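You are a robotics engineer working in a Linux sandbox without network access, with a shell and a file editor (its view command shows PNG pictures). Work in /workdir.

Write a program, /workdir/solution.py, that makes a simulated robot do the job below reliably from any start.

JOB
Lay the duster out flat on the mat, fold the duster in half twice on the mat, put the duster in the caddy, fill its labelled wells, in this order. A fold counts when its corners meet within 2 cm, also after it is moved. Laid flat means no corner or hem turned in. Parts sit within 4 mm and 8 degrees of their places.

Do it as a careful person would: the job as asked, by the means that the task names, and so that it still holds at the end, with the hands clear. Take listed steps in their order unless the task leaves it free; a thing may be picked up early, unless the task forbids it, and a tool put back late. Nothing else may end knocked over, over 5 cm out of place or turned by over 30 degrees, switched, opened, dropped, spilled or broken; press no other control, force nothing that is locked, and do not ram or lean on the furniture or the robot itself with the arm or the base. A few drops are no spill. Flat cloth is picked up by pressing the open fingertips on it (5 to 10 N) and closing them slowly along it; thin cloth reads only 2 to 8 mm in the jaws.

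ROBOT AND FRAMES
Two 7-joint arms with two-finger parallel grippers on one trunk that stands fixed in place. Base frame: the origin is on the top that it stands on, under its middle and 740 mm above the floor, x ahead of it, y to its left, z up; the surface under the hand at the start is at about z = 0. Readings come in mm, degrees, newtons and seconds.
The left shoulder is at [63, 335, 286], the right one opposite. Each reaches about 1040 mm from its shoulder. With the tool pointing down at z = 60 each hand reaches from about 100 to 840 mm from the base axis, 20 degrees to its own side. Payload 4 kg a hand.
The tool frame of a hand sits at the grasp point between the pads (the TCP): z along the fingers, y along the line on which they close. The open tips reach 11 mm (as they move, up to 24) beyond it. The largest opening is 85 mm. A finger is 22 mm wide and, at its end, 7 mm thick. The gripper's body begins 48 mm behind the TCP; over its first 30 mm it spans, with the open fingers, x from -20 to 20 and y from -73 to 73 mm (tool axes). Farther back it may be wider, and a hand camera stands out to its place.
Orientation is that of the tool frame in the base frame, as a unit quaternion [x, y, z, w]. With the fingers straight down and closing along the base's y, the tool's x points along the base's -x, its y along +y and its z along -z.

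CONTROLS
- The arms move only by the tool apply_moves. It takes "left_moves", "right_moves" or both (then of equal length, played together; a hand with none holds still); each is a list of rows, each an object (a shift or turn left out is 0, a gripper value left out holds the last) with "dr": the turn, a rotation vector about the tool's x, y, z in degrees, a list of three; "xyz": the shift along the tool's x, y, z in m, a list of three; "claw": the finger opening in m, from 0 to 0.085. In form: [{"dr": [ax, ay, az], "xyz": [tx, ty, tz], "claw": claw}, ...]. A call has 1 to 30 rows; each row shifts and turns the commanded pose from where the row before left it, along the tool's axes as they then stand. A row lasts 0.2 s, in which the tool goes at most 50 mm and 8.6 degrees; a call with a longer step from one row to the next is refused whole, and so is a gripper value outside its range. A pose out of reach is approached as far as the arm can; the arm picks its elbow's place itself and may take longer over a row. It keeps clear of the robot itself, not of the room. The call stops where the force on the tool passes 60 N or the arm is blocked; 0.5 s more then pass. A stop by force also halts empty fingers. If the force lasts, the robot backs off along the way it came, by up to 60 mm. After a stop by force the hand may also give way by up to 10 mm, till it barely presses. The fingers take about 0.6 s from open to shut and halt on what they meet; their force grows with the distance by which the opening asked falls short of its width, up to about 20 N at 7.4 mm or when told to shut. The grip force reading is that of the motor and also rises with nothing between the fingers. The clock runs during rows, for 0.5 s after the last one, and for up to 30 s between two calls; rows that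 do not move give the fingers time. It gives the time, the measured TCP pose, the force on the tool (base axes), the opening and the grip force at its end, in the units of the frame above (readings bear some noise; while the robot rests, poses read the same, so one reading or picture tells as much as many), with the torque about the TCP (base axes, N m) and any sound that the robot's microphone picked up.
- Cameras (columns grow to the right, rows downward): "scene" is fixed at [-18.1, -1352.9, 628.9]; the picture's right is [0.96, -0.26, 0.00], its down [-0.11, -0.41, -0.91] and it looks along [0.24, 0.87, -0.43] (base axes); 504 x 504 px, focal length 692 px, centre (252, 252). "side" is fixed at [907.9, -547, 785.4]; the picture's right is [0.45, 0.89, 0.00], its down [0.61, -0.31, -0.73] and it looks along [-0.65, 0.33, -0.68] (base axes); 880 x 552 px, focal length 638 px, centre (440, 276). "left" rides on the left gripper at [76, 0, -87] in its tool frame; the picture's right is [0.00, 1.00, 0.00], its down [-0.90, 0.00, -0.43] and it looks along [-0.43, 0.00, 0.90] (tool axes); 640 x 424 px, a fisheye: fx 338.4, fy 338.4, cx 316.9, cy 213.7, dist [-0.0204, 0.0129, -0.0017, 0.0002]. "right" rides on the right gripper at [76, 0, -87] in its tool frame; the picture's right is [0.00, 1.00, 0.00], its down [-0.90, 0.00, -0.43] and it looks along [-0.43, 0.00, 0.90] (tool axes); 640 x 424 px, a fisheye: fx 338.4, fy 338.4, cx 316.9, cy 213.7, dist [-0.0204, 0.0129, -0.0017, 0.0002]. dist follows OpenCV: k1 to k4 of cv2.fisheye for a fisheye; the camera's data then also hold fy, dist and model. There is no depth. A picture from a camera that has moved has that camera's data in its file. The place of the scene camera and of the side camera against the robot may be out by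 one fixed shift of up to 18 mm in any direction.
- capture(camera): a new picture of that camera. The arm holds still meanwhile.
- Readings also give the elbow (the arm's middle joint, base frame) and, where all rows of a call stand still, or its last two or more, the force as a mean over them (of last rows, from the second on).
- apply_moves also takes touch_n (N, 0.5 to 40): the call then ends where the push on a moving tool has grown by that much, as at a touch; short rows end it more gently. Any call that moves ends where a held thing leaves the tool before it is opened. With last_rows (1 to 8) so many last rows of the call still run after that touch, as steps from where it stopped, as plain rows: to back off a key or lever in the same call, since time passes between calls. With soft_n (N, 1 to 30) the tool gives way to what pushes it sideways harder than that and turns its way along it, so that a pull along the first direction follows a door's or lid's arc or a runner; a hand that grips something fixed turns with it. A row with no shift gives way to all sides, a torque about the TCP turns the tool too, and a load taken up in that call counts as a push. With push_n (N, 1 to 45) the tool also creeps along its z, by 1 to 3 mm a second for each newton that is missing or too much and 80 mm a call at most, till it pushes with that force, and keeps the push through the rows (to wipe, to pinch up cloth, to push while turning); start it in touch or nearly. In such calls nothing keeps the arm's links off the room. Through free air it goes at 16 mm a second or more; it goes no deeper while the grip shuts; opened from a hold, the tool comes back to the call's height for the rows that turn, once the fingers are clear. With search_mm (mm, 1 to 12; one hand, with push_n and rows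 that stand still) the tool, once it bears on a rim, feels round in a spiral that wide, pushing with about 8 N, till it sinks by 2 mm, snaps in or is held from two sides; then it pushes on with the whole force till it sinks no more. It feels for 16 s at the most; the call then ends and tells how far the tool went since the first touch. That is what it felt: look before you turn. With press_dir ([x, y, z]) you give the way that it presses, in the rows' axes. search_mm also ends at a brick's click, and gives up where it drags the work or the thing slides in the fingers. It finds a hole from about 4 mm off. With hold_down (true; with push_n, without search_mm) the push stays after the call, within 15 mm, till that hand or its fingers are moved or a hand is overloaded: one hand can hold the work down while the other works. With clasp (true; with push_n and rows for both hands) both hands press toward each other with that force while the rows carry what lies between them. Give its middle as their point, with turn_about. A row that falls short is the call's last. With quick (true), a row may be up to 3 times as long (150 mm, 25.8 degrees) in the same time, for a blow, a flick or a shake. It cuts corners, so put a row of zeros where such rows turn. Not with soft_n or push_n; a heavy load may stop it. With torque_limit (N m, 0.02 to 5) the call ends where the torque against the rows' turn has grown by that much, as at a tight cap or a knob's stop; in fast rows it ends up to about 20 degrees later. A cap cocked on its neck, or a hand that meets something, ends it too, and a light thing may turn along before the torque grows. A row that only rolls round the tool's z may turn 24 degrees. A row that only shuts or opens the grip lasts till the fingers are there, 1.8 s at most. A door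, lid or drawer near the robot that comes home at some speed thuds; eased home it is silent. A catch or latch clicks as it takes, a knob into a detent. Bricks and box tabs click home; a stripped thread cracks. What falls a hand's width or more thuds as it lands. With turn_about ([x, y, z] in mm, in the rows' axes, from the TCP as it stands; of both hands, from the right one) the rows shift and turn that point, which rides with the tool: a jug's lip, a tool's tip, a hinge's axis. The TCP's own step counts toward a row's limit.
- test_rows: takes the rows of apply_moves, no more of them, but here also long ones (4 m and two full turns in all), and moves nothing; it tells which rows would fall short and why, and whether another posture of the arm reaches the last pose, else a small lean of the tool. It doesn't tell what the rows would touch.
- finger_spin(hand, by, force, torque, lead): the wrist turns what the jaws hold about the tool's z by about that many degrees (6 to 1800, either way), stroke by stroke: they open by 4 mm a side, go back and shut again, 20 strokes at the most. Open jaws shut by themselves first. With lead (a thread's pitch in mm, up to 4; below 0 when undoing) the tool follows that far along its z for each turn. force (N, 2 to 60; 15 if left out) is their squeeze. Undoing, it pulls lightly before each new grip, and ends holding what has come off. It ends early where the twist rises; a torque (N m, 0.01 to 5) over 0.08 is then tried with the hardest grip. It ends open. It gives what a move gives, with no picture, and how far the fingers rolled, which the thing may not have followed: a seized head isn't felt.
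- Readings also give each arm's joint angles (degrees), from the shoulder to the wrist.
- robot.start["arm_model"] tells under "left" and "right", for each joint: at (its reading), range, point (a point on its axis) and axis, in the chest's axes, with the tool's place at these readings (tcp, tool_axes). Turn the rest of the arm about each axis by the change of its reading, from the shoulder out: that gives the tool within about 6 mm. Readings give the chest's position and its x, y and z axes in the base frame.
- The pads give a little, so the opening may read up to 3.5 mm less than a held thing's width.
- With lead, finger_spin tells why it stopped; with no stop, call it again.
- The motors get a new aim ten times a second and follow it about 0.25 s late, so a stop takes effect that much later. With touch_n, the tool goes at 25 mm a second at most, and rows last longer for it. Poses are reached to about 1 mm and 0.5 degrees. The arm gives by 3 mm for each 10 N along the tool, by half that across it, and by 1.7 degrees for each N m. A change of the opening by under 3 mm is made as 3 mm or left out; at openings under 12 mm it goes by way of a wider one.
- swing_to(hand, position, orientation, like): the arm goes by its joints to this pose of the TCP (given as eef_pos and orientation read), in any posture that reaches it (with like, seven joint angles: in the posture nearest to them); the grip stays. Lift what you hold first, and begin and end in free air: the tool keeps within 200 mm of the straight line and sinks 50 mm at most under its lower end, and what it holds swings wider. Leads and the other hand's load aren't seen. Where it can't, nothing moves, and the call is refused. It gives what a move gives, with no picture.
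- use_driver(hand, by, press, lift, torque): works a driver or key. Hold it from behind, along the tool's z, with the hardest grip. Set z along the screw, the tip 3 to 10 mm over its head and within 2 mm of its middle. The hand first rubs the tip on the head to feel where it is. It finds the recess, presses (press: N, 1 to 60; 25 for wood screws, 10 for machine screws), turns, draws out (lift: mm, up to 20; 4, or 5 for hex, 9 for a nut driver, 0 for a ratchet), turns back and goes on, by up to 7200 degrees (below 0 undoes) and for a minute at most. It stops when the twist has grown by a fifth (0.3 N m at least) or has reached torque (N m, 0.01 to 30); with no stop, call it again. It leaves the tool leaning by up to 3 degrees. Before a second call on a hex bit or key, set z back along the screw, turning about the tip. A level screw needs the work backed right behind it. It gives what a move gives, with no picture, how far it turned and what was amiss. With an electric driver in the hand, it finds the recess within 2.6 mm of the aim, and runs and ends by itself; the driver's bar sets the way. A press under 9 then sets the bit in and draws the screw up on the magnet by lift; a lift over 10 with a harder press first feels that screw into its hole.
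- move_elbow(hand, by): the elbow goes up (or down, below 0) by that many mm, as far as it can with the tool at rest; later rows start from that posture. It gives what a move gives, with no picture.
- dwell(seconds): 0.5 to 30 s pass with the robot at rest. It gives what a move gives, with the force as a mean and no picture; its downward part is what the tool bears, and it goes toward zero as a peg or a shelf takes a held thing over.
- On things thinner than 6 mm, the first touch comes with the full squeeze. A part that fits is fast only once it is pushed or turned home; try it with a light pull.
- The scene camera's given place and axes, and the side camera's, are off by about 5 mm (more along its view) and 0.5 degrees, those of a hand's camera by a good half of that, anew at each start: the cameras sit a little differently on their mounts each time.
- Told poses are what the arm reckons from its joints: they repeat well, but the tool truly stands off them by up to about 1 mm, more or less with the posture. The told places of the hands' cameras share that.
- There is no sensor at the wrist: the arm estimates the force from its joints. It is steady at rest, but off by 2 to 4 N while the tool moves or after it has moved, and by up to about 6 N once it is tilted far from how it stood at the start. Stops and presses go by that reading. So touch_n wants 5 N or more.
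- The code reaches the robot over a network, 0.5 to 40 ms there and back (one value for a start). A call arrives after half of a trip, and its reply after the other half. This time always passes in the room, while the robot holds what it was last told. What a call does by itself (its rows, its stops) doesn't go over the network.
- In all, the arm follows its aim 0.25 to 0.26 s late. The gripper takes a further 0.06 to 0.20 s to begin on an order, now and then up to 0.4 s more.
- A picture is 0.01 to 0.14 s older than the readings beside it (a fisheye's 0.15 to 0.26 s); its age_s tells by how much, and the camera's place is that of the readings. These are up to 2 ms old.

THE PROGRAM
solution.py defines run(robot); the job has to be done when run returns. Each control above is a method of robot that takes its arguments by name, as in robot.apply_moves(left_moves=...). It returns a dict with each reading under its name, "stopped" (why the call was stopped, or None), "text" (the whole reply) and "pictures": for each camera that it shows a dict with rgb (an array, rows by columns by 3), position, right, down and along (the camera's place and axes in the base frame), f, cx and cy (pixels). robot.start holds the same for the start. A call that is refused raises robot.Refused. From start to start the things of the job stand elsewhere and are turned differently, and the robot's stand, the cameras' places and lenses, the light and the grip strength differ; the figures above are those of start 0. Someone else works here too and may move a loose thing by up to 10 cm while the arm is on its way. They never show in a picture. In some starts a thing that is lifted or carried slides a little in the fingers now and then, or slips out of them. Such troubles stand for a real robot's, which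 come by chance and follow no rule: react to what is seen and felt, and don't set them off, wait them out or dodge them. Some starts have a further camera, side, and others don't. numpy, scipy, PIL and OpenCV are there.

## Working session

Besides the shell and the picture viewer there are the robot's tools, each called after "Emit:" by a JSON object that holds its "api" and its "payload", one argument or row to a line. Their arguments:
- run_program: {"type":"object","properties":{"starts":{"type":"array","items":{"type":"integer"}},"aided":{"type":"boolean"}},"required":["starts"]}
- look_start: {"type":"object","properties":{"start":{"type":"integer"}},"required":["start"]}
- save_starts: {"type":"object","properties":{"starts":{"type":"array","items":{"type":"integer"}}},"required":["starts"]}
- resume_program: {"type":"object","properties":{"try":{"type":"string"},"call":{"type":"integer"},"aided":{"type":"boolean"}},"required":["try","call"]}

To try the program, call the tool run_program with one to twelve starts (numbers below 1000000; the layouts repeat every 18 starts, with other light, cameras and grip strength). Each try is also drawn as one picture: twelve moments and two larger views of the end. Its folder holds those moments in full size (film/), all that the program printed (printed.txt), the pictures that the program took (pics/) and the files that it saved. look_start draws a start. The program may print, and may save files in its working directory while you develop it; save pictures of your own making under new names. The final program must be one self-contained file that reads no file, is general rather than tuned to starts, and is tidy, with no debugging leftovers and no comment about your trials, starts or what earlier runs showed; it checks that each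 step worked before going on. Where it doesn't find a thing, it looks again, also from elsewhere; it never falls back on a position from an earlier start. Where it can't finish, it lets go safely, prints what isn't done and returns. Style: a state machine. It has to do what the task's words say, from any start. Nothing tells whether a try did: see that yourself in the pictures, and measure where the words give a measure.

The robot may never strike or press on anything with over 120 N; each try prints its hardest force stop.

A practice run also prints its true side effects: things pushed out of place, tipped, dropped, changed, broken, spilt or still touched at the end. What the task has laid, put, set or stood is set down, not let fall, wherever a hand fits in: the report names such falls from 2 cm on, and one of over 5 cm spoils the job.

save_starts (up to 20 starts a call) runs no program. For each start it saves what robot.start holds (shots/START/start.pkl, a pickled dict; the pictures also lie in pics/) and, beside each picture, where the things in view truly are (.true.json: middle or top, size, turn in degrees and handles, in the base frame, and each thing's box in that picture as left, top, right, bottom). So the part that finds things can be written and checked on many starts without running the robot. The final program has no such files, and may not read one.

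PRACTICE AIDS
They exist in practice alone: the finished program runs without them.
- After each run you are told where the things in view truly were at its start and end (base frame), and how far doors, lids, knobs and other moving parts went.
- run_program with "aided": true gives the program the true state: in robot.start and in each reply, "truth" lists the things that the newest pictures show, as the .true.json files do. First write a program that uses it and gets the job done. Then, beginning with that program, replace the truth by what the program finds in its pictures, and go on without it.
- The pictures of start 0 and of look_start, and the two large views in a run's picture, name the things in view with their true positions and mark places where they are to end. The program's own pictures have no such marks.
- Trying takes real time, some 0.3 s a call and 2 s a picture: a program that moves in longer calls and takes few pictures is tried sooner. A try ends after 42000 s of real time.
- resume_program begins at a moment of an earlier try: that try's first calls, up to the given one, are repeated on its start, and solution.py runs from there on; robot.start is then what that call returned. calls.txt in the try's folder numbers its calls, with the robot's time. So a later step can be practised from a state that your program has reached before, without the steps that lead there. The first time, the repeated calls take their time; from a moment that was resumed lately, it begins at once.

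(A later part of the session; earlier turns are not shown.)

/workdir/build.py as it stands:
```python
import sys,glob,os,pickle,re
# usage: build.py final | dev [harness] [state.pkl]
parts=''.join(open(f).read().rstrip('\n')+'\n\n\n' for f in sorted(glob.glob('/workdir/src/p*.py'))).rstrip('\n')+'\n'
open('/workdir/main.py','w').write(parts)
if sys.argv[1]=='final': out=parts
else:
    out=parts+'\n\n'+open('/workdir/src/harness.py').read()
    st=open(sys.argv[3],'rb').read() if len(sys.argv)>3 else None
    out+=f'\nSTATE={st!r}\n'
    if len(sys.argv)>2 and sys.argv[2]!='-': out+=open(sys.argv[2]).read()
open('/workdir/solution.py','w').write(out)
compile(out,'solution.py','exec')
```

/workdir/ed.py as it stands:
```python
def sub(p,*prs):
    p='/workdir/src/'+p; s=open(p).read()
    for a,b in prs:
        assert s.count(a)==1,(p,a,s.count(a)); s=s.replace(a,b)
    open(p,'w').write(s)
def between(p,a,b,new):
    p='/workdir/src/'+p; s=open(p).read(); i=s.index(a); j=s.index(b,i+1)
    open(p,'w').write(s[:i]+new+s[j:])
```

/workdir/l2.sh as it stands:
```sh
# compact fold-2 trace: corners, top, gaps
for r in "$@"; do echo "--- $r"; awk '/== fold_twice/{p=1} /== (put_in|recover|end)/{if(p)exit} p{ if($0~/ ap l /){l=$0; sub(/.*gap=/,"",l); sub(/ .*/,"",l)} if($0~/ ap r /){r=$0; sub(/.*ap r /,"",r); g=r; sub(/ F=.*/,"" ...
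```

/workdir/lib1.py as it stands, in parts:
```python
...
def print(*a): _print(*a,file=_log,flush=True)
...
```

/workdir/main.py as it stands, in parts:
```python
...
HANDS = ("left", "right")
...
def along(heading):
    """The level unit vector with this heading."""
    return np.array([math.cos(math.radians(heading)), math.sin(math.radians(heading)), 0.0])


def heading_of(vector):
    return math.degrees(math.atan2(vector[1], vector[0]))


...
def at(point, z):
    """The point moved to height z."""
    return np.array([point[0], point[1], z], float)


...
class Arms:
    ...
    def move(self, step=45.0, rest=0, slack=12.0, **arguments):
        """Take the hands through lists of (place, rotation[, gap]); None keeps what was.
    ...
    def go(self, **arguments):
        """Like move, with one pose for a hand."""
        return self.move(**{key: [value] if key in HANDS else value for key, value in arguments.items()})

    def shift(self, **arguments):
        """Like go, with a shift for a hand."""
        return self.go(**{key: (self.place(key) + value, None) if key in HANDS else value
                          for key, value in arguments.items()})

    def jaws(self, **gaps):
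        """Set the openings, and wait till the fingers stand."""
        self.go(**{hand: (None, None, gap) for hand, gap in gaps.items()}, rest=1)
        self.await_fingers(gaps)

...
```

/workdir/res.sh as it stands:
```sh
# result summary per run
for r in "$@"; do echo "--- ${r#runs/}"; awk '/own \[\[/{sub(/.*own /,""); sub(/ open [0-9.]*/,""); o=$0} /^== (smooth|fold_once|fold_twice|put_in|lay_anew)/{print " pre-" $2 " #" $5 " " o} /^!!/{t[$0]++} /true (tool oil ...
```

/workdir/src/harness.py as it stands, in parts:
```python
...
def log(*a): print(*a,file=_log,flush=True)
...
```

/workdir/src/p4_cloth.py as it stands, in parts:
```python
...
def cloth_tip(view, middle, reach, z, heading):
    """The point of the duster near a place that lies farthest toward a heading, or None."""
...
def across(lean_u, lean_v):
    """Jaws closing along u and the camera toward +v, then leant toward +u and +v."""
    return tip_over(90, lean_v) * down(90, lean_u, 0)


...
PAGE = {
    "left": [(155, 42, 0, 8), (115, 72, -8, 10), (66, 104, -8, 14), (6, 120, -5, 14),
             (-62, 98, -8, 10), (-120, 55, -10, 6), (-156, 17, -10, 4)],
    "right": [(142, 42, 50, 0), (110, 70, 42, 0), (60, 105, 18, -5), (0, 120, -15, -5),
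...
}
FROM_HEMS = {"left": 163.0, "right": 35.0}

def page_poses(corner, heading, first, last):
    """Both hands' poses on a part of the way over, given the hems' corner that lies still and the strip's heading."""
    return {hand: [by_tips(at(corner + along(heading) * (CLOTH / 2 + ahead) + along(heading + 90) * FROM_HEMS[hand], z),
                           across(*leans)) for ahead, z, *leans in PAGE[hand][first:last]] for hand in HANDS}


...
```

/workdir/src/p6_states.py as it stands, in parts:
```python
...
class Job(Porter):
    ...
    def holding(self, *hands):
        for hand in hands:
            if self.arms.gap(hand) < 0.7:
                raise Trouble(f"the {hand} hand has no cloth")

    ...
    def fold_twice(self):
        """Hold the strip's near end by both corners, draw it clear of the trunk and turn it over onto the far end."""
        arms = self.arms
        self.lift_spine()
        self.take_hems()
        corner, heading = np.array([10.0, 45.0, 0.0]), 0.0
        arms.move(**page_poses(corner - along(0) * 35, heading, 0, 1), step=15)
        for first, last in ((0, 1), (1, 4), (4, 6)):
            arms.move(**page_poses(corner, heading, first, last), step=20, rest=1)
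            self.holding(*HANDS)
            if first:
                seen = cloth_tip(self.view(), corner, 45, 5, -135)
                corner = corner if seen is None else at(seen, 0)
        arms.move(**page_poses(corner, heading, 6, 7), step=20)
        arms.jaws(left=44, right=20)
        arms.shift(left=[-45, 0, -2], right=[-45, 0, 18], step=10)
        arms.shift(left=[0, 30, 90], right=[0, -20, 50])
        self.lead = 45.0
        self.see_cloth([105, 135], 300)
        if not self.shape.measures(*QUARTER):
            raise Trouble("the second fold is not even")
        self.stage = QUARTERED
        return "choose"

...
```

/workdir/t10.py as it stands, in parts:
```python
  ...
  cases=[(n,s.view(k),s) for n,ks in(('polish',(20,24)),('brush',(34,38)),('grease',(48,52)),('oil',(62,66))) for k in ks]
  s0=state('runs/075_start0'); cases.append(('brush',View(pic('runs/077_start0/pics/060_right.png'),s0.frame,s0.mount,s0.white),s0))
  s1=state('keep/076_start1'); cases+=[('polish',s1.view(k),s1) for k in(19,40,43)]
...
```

```bash
cd /workdir; sh res.sh runs/140_*
```

```text
--- 140_start12
 pre-smooth #78 [[-93,-110,3],[246,-119,3],[266,239,1],[-86,235,3]] D 500/500 top 18.0
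 pre-fold_once #88 [[-100,-132,4],[260,-131,1],[261,227,1],[-98,223,3]] D 509/509 top 9.0
 pre-fold_twice #98 [[-103,48,5],[258,43,2],[265,52,1],[-95,54,3]] D 368/368 top 18.0
 pre-put_in #118 [[-7,75,5],[-8,80,7],[4,89,19],[1,81,3]] D 18/23 top 31.0
 end [[406,100,7],[418,103,8],[426,91,13],[408,90,5]] D 22/23 top 30.0 rt=538
 round[581.9 166.2 57. ] caddy[500.6 42.4 13. ] polish[469.5 159.8 27. ] grease[531. 163.3 44. ] tool[407.3 157. 58. ]
--- 140_start13
 pre-smooth #102 [[-93,-112,3],[242,-117,3],[263,240,1],[-86,234,3]] D 501/501 top 19.0
 pre-fold_once #112 [[-102,-130,3],[256,-127,1],[257,230,1],[-101,226,4]] D 508/508 top 10.0
 pre-fold_twice #122 [[-103,45,4],[258,45,2],[264,52,1],[-95,51,3]] D 368/368 top 17.0
 pre-put_in #142 [[-8,70,5],[-11,83,7],[-1,88,12],[0,76,3]] D 19/20 top 33.0
 end [[411,66,7],[426,68,8],[429,57,12],[412,59,5]] D 20/21 top 29.0 rt=576
 1x !! TROUBLE a move was stopped: stopped in row 9 (right hand): the held thing left the tool; the commanded pose is now the measured one
 1x !! TROUBLE a move was stopped: stopped in row 21 (right hand): the held thing left the tool; the commanded pose is now the measured one
 1x !! TROUBLE a move was stopped: stopped in row 5 (right hand): the held thing left the tool; the commanded pose is now the measured one
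 round[594.7 119.5 57. ] caddy[499.9 4.9 13. ] polish[485.1 125.9 27. ] grease[545.2 122.3 44. ] tool[418.6 130.1 58. ]
--- 140_start14
 pre-smooth #78 [[-89,-113,3],[245,-105,5],[248,252,1],[-88,228,3]] D 497/497 top 25.0
 pre-fold_once #93 [[-93,-132,3],[260,-129,2],[263,223,1],[-98,225,4]] D 503/503 top 9.0
 pre-fold_twice #103 [[-100,45,5],[260,48,3],[267,59,1],[-94,53,3]] D 367/367 top 18.0
 pre-fold_twice #125 [[-9,81,5],[346,30,5],[348,33,1],[-4,89,3]] D 360/360 top 17.0
 pre-fold_twice #139 [[-9,81,5],[346,30,5],[348,33,1],[-4,89,3]] D 360/360 top 17.0
 pre-fold_twice #153 [[-9,81,5],[346,30,5],[348,33,1],[-4,89,3]] D 360/360 top 17.0
 pre-fold_twice #168 [[-9,81,5],[346,30,5],[348,33,1],[-4,89,3]] D 360/360 top 17.0
 end [[-9,81,5],[346,30,5],[348,33,1],[-4,89,3]] D 360/360 top 17.0 rt=423
 1x !! TROUBLE a move was stopped: stopped in row 3 (left hand): the held thing left the tool; the commanded pose is now the measured one
 4x !! TROUBLE a move fell short of its pose
 round[514.8 316.8 53. ] caddy[514.8 -24. 13. ] polish[587.6 270.8 23. ] grease[440.5 317.5 40. ] tool[369.8 317.5 54. ]
--- 140_start3
 pre-smooth #79 [[-93,-111,3],[246,-107,3],[250,249,1],[-94,235,3]] D 497/497 top 19.0
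 pre-fold_once #94 [[-98,-131,3],[259,-132,1],[259,223,1],[-99,222,5]] D 503/503 top 10.0
 pre-fold_twice #105 [[-101,46,4],[259,44,2],[264,51,1],[-95,52,3]] D 366/366 top 17.0
 end [[4,52,5],[-1,49,6],[3,55,8],[10,58,3]] D 14/14 top 30.0 rt=448
 6x !! TROUBLE a move fell short of its pose
 round[518.3 313.2 53. ] caddy[519.7 -12. 13. ] polish[589.7 267.3 23. ] grease[445.5 312.5 40. ] tool[375.5 313.2 54. ]
--- 140_start4
 pre-smooth #78 [[-86,-113,3],[247,-105,4],[253,252,1],[-78,229,3]] D 498/498 top 24.0
 pre-fold_once #88 [[-98,-132,3],[260,-127,2],[262,228,1],[-97,224,6]] D 508/508 top 9.0
 pre-fold_twice #98 [[-100,45,6],[260,44,4],[267,55,1],[-93,54,3]] D 367/367 top 17.0
 pre-put_in #118 [[-5,74,5],[-5,76,6],[3,78,10],[1,83,3]] D 10/10 top 29.0
 end [[427,25,7],[438,23,9],[438,11,12],[431,18,5]] D 18/19 top 34.0 rt=568
 round[615.2 46.7 57. ] caddy[503.5 -55.2 13. ] polish[504.2 67.2 27. ] grease[565.7 55.2 44. ] tool[441.2 79.2 58. ]
--- 140_start8
 pre-smooth #83 [[-92,-110,3],[244,-111,3],[261,247,1],[-77,230,3]] D 502/502 top 27.0
 pre-fold_once #98 [[-98,-133,3],[259,-127,1],[261,227,1],[-98,224,7]] D 508/508 top 10.0
 pre-fold_twice #108 [[-103,46,5],[258,45,2],[265,53,1],[-95,56,3]] D 368/368 top 18.0
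 pre-put_in #128 [[-11,75,5],[-2,84,7],[-3,85,13],[-6,85,3]] D 13/15 top 31.0
 end [[373,4,7],[392,11,7],[394,-2,11],[380,-2,5]] D 21/22 top 33.0 rt=583
 round[548.7 73.5 57. ] caddy[470.9 -52.3 13. ] polish[437. 66.5 27. ] grease[499.9 70. 44. ] tool[375.5 60.1 58. ]
```

```bash
cd /workdir; nproc; sh l2.sh 140_start12 140_start13 140_start8 140_start4 140_start3 | grep -v 'L54' | cut -c1-110; sh l2.sh 140_start14 | head -12| cut -c1-110; grep -m2 -B7 TROUBLE runs/140_start3/log.txt | grep -v own | cut -c1-260
```

```text
2
--- 140_start12
 [[-103,48,5],[258,50,3],[266,59,1],[-95,54,3]] D 369/369 top 19.0 L6.4 R85.2 [343.7 86.5 89.4]
 [[-86,44,5],[262,118,1],[264,130,1],[-78,50,3]] D 361/361 top 105.0 L4.4 R85.2 [343.7 86.5 89.4]
 cloth_tip [265.1 128.6 2. ]
 [[-86,44,5],[260,122,1],[262,133,1],[-78,50,3]] D 359/359 top 104.0 L4.4 R33.6 [250.4 148.1 33. ]
 [[-81,42,5],[259,124,3],[257,139,1],[-73,49,3]] D 351/351 top 104.0 L4.4 R2.4 [250.5 148.1 33. ]
 [[-37,78,5],[305,40,51],[306,46,43],[-29,83,3]] D 344/347 top 61.0 L4.0 R2.4 [316.5 81. 58.5]
 [[-6,83,5],[337,40,50],[339,45,43],[4,88,3]] D 347/349 top 61.0 L4.0 R2.4 [349.7 80.8 57.7]
 [[-6,83,5],[186,42,127],[191,48,127],[4,88,3]] D 200/234 top 142.0 L4.4 R2.4 [184.9 81.7 144.9]
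 cloth_tip [-3.5 83.3 5. ]
 [[-6,83,5],[49,78,59],[53,84,60],[4,88,3]] D 59/80 top 72.0 L4.4 R2.4 [41.1 119.6 70.5]
 cloth_tip [-3. 81.7 5. ]
 [[-6,76,8],[18,80,28],[23,83,23],[1,81,3]] D 31/34 top 34.0 L4.4 R2.4 [9.8 118.9 33.4]
 [[-6,76,5],[1,83,27],[12,90,28],[2,81,3]] D 23/33 top 28.0 L44.0 R19.6 [10.9 120.3 34. ]
 [[-7,75,5],[-8,80,7],[4,89,19],[1,81,3]] D 18/23 top 30.0 L44.0 R19.6 [-35.8 110. 49.3]
 [[-7,75,5],[-8,80,7],[4,89,19],[1,81,3]] D 18/23 top 31.0 L44.0 R19.6 [-35.6 89.3 99.2]
 cloth [[-5,76],[175,69],[168,258],[-11,262]] sides [180.4 189.5 179.1 185.9] area 0.257 blunt [18.4 12.7 19.8
--- 140_start13
 [[-103,45,4],[259,54,3],[264,61,1],[-95,51,3]] D 368/368 top 20.0 L7.1 R85.3 [340. 87.8 89.3]
 [[-86,41,4],[260,122,1],[264,129,1],[-78,47,3]] D 361/361 top 106.0 L4.1 R85.3 [340. 87.8 89.3]
 cloth_tip [266.9 128.5 2. ]
 [[-86,41,4],[257,126,1],[261,134,1],[-78,47,3]] D 359/359 top 106.0 L4.1 R33.6 [248.8 148.4 32.8]
 [[-83,40,4],[256,127,7],[255,136,1],[-75,47,3]] D 351/351 top 106.0 L4.1 R2.4 [249. 148.2 33.6]
 [[-42,77,4],[300,47,55],[302,45,43],[-34,82,3]] D 345/347 top 61.0 L4.1 R2.4 [312. 80.5 57.7]
 [[-8,84,4],[334,47,54],[336,46,42],[1,90,3]] D 346/348 top 62.0 L4.1 R2.4 [346.4 81.5 57.1]
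 [[-8,84,4],[179,47,129],[189,46,129],[1,90,3]] D 200/236 top 143.0 L4.1 R2.4 [180.5 79.8 144.8]
 cloth_tip [-2.1 84.7 5. ]
 [[-8,83,4],[46,86,62],[52,86,62],[0,88,3]] D 59/83 top 73.0 L4.3 R2.4 [39.2 120.1 71.7]
 cloth_tip [-0.9 82.4 5. ]
 [[-10,72,5],[16,84,28],[20,85,29],[-1,78,3]] D 32/40 top 34.0 L4.3 R2.4 [6.9 117.7 32.9]
 [[-8,71,5],[4,86,31],[17,88,34],[-1,77,3]] D 31/42 top 34.0 L44.0 R19.6 [7.6 120.1 33.5]
 [[-8,70,5],[-11,83,7],[-1,88,12],[0,76,3]] D 19/20 top 29.0 L44.0 R19.6 [-38.2 110.3 49.3]
 [[-8,70,5],[-11,83,7],[-1,88,12],[0,76,3]] D 19/20 top 33.0 L44.0 R19.6 [-37.8 91.1 99.3]
 cloth [[-2,71],[180,72],[168,258],[-6,263]] sides [182.4 185.9 174.7 192.2] area 0.259 blunt [17. 12.7 17. 15
--- 140_start8
 [[-103,46,5],[259,52,3],[265,59,1],[-95,56,3]] D 368/368 top 21.0 L7.7 R85.1 [342.5 88. 89.9]
 [[-88,42,5],[262,115,2],[267,120,1],[-81,52,3]] D 363/363 top 103.0 L6.4 R85.1 [342.5 88. 89.9]
 cloth_tip [268.6 120. 2. ]
 [[-88,42,5],[262,115,2],[266,120,1],[-81,52,3]] D 362/362 top 103.0 L6.4 R33.6 [251. 138.8 34. ]
 [[-84,42,5],[257,116,6],[262,127,1],[-78,52,3]] D 357/357 top 103.0 L6.4 R2.6 [251.3 139. 33. ]
 [[-41,81,5],[302,42,48],[310,42,34],[-34,89,3]] D 354/355 top 59.0 L3.8 R2.6 [313. 80.4 57.6]
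 [[-7,85,5],[337,42,48],[345,42,33],[0,93,3]] D 355/356 top 60.0 L3.8 R2.6 [348.1 80.8 57.2]
 [[-7,85,5],[185,43,128],[186,39,125],[0,93,3]] D 198/232 top 141.0 L3.8 R2.6 [181.2 80. 145.2]
 cloth_tip [-3.5 84.7 5. ]
 [[-7,85,5],[49,83,59],[59,80,68],[0,93,3]] D 66/91 top 71.0 L3.8 R2.6 [39.2 120.8 70.4]
 cloth_tip [-3. 83.8 5. ]
 [[-11,75,5],[18,82,23],[25,78,29],[-5,84,3]] D 36/43 top 32.0 L3.8 R2.6 [7.2 119.8 33. ]
 [[-11,75,5],[4,86,26],[5,87,28],[-6,85,3]] D 20/31 top 30.0 L44.2 R19.5 [8.5 120.9 33. ]
 [[-11,75,5],[-1,85,7],[-3,85,13],[-6,85,3]] D 14/15 top 27.0 L44.2 R19.5 [-38.2 115.4 50.3]
 [[-11,75,5],[-2,84,7],[-3,85,13],[-6,85,3]] D 13/15 top 31.0 L44.2 R19.5 [-39. 95.2 100.7]
 cloth [[-9,75],[170,64],[168,254],[-10,264]] sides [179.6 189.5 177.4 188.5] area 0.258 blunt [13.5 13.5 19.8
--- 140_start4
 [[-100,45,6],[261,52,7],[267,61,1],[-93,54,3]] D 367/367 top 20.0 L7.6 R85.1 [344.6 86.8 88.6]
 [[-84,42,6],[266,112,2],[269,118,1],[-78,52,3]] D 362/362 top 103.0 L6.4 R85.1 [344.6 86.8 88.6]
 cloth_tip [269.2 118.4 2. ]
 [[-84,42,6],[265,112,2],[269,118,1],[-78,52,3]] D 362/362 top 103.0 L6.4 R34.4 [254.1 137.2 33.9]
 [[-81,42,6],[260,111,5],[265,124,1],[-76,52,3]] D 356/356 top 103.0 L6.4 R2.5 [254.3 137.2 34. ]
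 [[-41,79,6],[301,40,54],[314,44,32],[-33,88,3]] D 357/358 top 59.0 L5.9 R2.8 [314.5 81.2 58.2]
 [[-6,82,6],[336,40,52],[347,42,33],[1,91,3]] D 355/356 top 58.0 L5.9 R2.8 [349.4 80.3 56.6]
 [[-6,82,6],[184,42,130],[200,43,135],[1,91,3]] D 209/246 top 140.0 L6.4 R2.8 [184.8 80.1 146. ]
 cloth_tip [-4.9 81.9 5. ]
 [[-6,82,7],[48,76,60],[57,78,70],[1,91,3]] D 62/89 top 70.0 L5.3 R2.5 [40.1 115.3 71. ]
 cloth_tip [-3.7 80.3 5. ]
 [[-5,74,9],[16,78,30],[19,78,35],[1,83,3]] D 24/37 top 35.0 L5.3 R2.5 [7.4 114.3 33.2]
 [[-5,74,6],[1,78,24],[5,78,24],[1,83,3]] D 11/22 top 30.0 L44.5 R19.6 [7.3 115.2 33.8]
 [[-5,74,5],[-5,76,6],[2,77,10],[1,83,3]] D 10/10 top 25.0 L44.5 R19.6 [-38.6 112.4 49.8]
 [[-5,74,5],[-5,76,6],[3,78,10],[1,83,3]] D 10/10 top 29.0 L44.5 R19.6 [-38.3 93.1 99.2]
 cloth [[-3,74],[181,66],[172,255],[-11,254]] sides [184.3 189.4 183.2 180.4] area 0.259 blunt [15.6 14.1 17. 
--- 140_start3
 [[-101,46,4],[259,49,4],[265,57,1],[-95,52,3]] D 366/366 top 19.0 L7.3 R85.3 [342.8 84.3 89.2]
 [[-86,42,4],[262,112,1],[264,122,1],[-81,49,3]] D 359/359 top 102.0 L4.3 R85.3 [342.8 84.3 89.2]
 cloth_tip [263.3 111.9 2. ]
 [[-86,42,4],[262,113,1],[256,130,1],[-81,49,3]] D 354/354 top 102.0 L4.3 R33.5 [247.2 129.4 33.6]
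 [[-83,41,4],[257,108,5],[259,132,1],[-78,49,3]] D 354/354 top 102.0 L4.3 R1.9 [247.3 129.3 33.6]
 [[-81,40,4],[264,115,1],[265,135,1],[-76,47,3]] D 359/359 top 103.0 L4.3 R85.3 [343.3 84.6 89.8]
 cloth_tip [265.4 115.4 2. ]
 [[-81,40,4],[263,116,1],[260,136,5],[-76,47,3]] D 354/354 top 102.0 L4.3 R34.3 [245.4 133.8 32.9]
 [[-81,40,4],[262,115,3],[262,137,1],[-76,47,3]] D 356/356 top 102.0 L4.3 R1.9 [245.4 133.7 32.9]
 [[-70,37,4],[277,117,4],[281,134,1],[-66,45,3]] D 364/364 top 103.0 L4.3 R85.3 [343.4 84.4 89. ]
 cloth_tip [281.5 133.6 2. ]
 [[-70,37,4],[277,117,4],[281,134,1],[-66,45,3]] D 364/364 top 102.0 L4.3 R34.3 [256.5 151.5 33. ]
 [[-65,35,4],[279,122,4],[282,141,3],[-60,43,3]] D 363/363 top 102.0 L4.3 R2.4 [257.1 150.9 33.6]
 [[-31,59,4],[315,34,54],[324,42,48],[-25,66,3]] D 355/358 top 61.0 L4.3 R2.4 [313.7 81.5 57.6]
 [[6,53,4],[352,35,54],[361,45,48],[12,59,3]] D 354/357 top 61.0 L4.3 R2.4 [348.7 81.2 58. ]
 [[6,53,4],[161,49,140],[177,46,148],[12,59,3]] D 171/224 top 149.0 L4.3 R2.4 [183.4 81.2 146. ]
 cloth_tip [8.4 53.9 5. ]
 [[6,53,4],[38,51,66],[41,57,69],[12,59,3]] D 35/74 top 74.0 L4.9 R2.4 [50.3 89.4 69.8]
 cloth_tip [8.2 53.7 5. ]
 [[4,54,4],[11,49,34],[12,56,36],[11,59,3]] D 10/33 top 37.0 L4.9 R2.4 [18.7 90. 32.9]
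 [[3,55,6],[4,56,29],[8,60,30],[10,61,3]] D 9/27 top 31.0 L44.3 R20.5 [19.3 93. 33.4]
 [[4,52,5],[-1,49,6],[3,55,8],[10,58,3]] D 14/14 top 28.0 L44.3 R20.5 [-26. 75.8 49.7]
!! TROUBLE a move fell short of its pose
--- 140_start14
 [[-100,45,5],[260,48,3],[267,59,1],[-94,53,3]] D 367/367 top 17.0 L54.4 R85.2 [339.5 90. 87.3]
 [[-100,45,5],[260,55,4],[267,64,1],[-94,53,3]] D 367/367 top 20.0 L6.8 R85.2 [339.5 90. 87.3]
 [[-87,40,5],[260,121,1],[262,128,1],[-81,50,3]] D 360/360 top 104.0 L6.4 R85.2 [339.5 90. 87.3]
 cloth_tip [264.9 125.3 2. ]
 [[-87,40,5],[258,122,2],[262,129,1],[-81,50,3]] D 360/360 top 104.0 L6.4 R34.4 [247. 146.2 33.3]
 [[-83,40,5],[257,124,4],[257,134,1],[-78,49,3]] D 352/352 top 104.0 L6.4 R2.4 [247.2 146.1 33.4]
 [[-42,78,6],[305,43,52],[309,45,35],[-36,86,3]] D 353/354 top 60.0 L6.0 R2.4 [312.3 83.7 58.3]
 [[-9,81,6],[339,40,51],[344,42,33],[-4,89,3]] D 356/357 top 55.0 L0.0 R2.4 [346.8 80. 57.4]
!! TROUBLE a move was stopped: stopped in row 3 (left hand): the held thing left the tool; the commanded pose 
#128 t=253.7 ap r [19.3 93.  33.4] F=[ 2.7 -4.5  3. ] gap=20.5 J=[103  52  14 110  23  55 -66] 
     > left joints allow a turn about the tool's z of: [350.0, -150.0] right joints allow a turn about the tool's z of: [10.0, -280.0]
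#129 t=255.3 ap l [-16.1 231.7  39.4] F=[ 0.8  0.1 -0.9] gap=44.3 J=[ 48  30  -3 139 -14   1 -82] 
#129 t=255.3 ap r [-26.   75.8  49.7] F=[ 1.9 -0.2  2. ] gap=20.5 J=[102  51   6 104  23  66 -68] 
     > left joints allow a turn about the tool's z of: [360.0, -250.0] right joints allow a turn about the tool's z of: [0.0, -110.0]
!! TROUBLE a move fell short of its pose
--
#131 t=258.7 ap l [-16.2 231.3 185. ] F=[-0.5  0.2 -0.1] gap=66.4 J=[ 60   5  10 128  -4  36 -92] 
#131 t=258.7 ap r [-26.2  76.8 183.9] F=[ 2.3 -2.   2.8] gap=42.4 J=[101  36   5 100  22  83 -62] 
     > left joints allow a turn about the tool's z of: [360.0, -80.0] right joints allow a turn about the tool's z of: [60.0, -280.0]
#132 t=260.1 ap l [-21.1 244.  209.4] F=[13.7 13.2 -1.9] gap=85.3 J=[ 54   5  11 123 -10  47 -65] 
#132 t=260.1 ap r [ 30.8  96.8 199.9] F=[-11.7 -16.1   2.1] gap=85.3 J=[ 90  31  10 101  17  82 -62] 
     > right hand out of reach, approached as far as the arm can: row 4 (row 4: the arm would meet the other arm; short by 18.0 mm and 6.0 degrees) left joints allow a turn about the tool's z of: [110.0, -100.0] right joints allow a turn about the tool's z of:
!! TROUBLE a move fell short of its pose
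```

```bash
cd /workdir; grep -A2 '^#130 .* r ' runs/140_start3/log.txt | cut -c1-220 | head -2; cat > l4.py <<'E'
import sys,re,numpy as np
# put_in trace: corners relative to A, in axes along (fold1 direction, toward the spine)
for r in sys.argv[1:]:
    L=open(f'runs/{r}/log.txt').read().split('\n'); on=False; print('---',r); hand=None; last=None
    for l in L:
        if l.startswith('== put_in'): on=True
        elif on and l.startswith('=='): break
        if not on: continue
        m=re.search(r'ap r \[([^\]]*)\].*gap=([\d.]+)',l)
        if m: hand=np.array(m[1].split(),float); gap=m[2]
        m=re.search(r'own (\[\[.*\]\]) D (\S+)',l)
        if m and hand is not None and m[1]!=last:
            last=m[1]; c=np.array(eval(m[1])); print(' hand',hand.round().astype(int).tolist(),gap,'A',c[0].tolist(),'rel',(c[1:]-c[0]).tolist(),m[2])
        if 'cloth [' in l: print(l[:110])
E
python l4.py 140_start4 140_start8 | sed 's/, /,/g'; R=runs/140_start4; ls $R/pics/*right.png | tr '\n' ' ' | sed 's#runs/140_start4/pics/##g; s/_right.png//g'; grep -E '^== (put_in|fill)' $R/log.txt | head -2
```

```text
#130 t=256.4 ap r [-26.   75.8  49.7] F=[ 2.3 -0.4  2.1] gap=42.4 J=[102  51   6 104  23  66 -68] 
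     > left joints allow a turn about the tool's z of: [360.0, -250.0] right joints allow a turn about the tool's z of: [0.0, -110.0]
--- 140_start4
 hand [431,-11,198] 84.8 A [-5,74,5] rel [[0,2,1],[8,4,5],[6,9,-2]] 10/10
 hand [141,236,32] 5.9 A [-6,65,4] rel [[0,3,2],[8,5,6],[6,10,-1]] 11/11
 hand [261,141,60] 3.6 A [40,121,5] rel [[5,6,1],[12,1,6],[12,3,-2]] 12/13
 hand [450,22,89] 3.6 A [275,144,3] rel [[9,2,1],[13,-8,6],[10,-5,-2]] 15/16
 hand [555,-172,46] 3.6 A [425,21,7] rel [[11,-2,2],[12,-14,5],[4,-8,-2]] 18/19
 hand [555,-172,46] 24.9 A [425,21,7] rel [[10,-2,2],[11,-13,5],[4,-8,-2]] 17/18
 hand [552,-186,126] 24.4 A [425,21,7] rel [[11,-3,2],[11,-15,5],[4,-8,-2]] 18/19
   cloth [[392,-161],[570,-194],[609,-24],[426,23]] sides [181.  174.8 189.4 186.7] area 0.258 blunt [1
--- 140_start8
 hand [373,-24,198] 84.8 A [-11,75,5] rel [[9,9,2],[8,10,8],[5,10,-2]] 13/15
 hand [134,235,30] 7.7 A [-11,65,5] rel [[8,11,2],[7,11,8],[5,10,-2]] 14/15
 hand [260,141,60] 5.1 A [38,119,5] rel [[17,5,2],[16,6,10],[11,3,-2]] 18/20
 hand [399,15,90] 5.1 A [201,91,7] rel [[15,4,2],[17,2,12],[10,-1,-4]] 18/21
 hand [550,-148,44] 4.8 A [373,4,7] rel [[19,7,0],[21,-6,4],[6,-7,-2]] 21/22
 hand [550,-148,45] 25.0 A [373,4,7] rel [[19,7,-1],[21,-6,4],[6,-7,-2]] 21/22
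 hand [551,-162,125] 25.0 A [373,4,7] rel [[19,7,0],[21,-6,4],[6,-7,-2]] 21/22
   cloth [[392,-181],[572,-164],[569,8],[374,6]] sides [181.3 172.2 194.3 187.4] area 0.261 blunt [12.8
000 001 003 006 008 011 015 017 024 027 034 040 043 050 056 059 066 072 075 082 098 104 110 121 128 135 138 144 148 158 163 168 171 173 180 186 188 190 198 203 205 207 217 222 224 226 234 236 == put_in after call 118 rt=381 cpu=8
== fill after call 130 rt=456 cpu=9
```

```bash
cd /workdir; python - <<'E'
from ed import *
sub('p4_cloth.py',('"left": [(155, 42, 0, 8), (115, 72, -8, 10)','"left": [(140, 42, 0, 8), (110, 72, -8, 10)'),('"right": 35.0}','"right": 31.0}'),("(-120, 55, -10, 6), (-156, 17, -10, 4)","(-120, 55, -6, 8), (-156, 17, -6, 6)"),("(-62, 98, -8, 10)","(-62, 98, -6, 10)"))
between('p6_states.py',"        corner, heading = np.array([10.0, 45.0","        self.lead = 45.0",'''        corner, heading = np.array([10.0, 60.0, 0.0]), 0.0
        arms.move(**page_poses(corner - along(0) * 35, heading, 0, 1), step=15)
        for first, last in ((0, 4), (4, 6)):
            self.holding(*HANDS)
            arms.move(**page_poses(corner, heading, first, last), step=20, rest=1)
            view = self.view()
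            seen = cloth_tip(view, corner, 55, 5, -135)
            corner = corner if seen is None else at(seen, 0)
            seen = None if first else cloth_tip(view, corner + [0, 175, 0], 50, 10, 135)
            heading = heading if seen is None else np.clip(heading_of(seen - corner) - 87.5, -8, 8)
        arms.move(**page_poses(corner, heading, 6, 7), step=20)
        arms.jaws(right=20)
        place = arms.place("right")
        arms.move(right=[(place + [-40, -6, 16], None), (place + [-45, -30, 70], None)], step=15)
        arms.jaws(left=44)
        arms.shift(left=[-45, 0, -2], step=10)
        arms.go(left=(arms.place("left") + [0, 50, 120], None), right=(arms.place("right") + [70, 0, 50], across(0, 0)))
''')
E
python build.py dev
```

```text
(no output)
```

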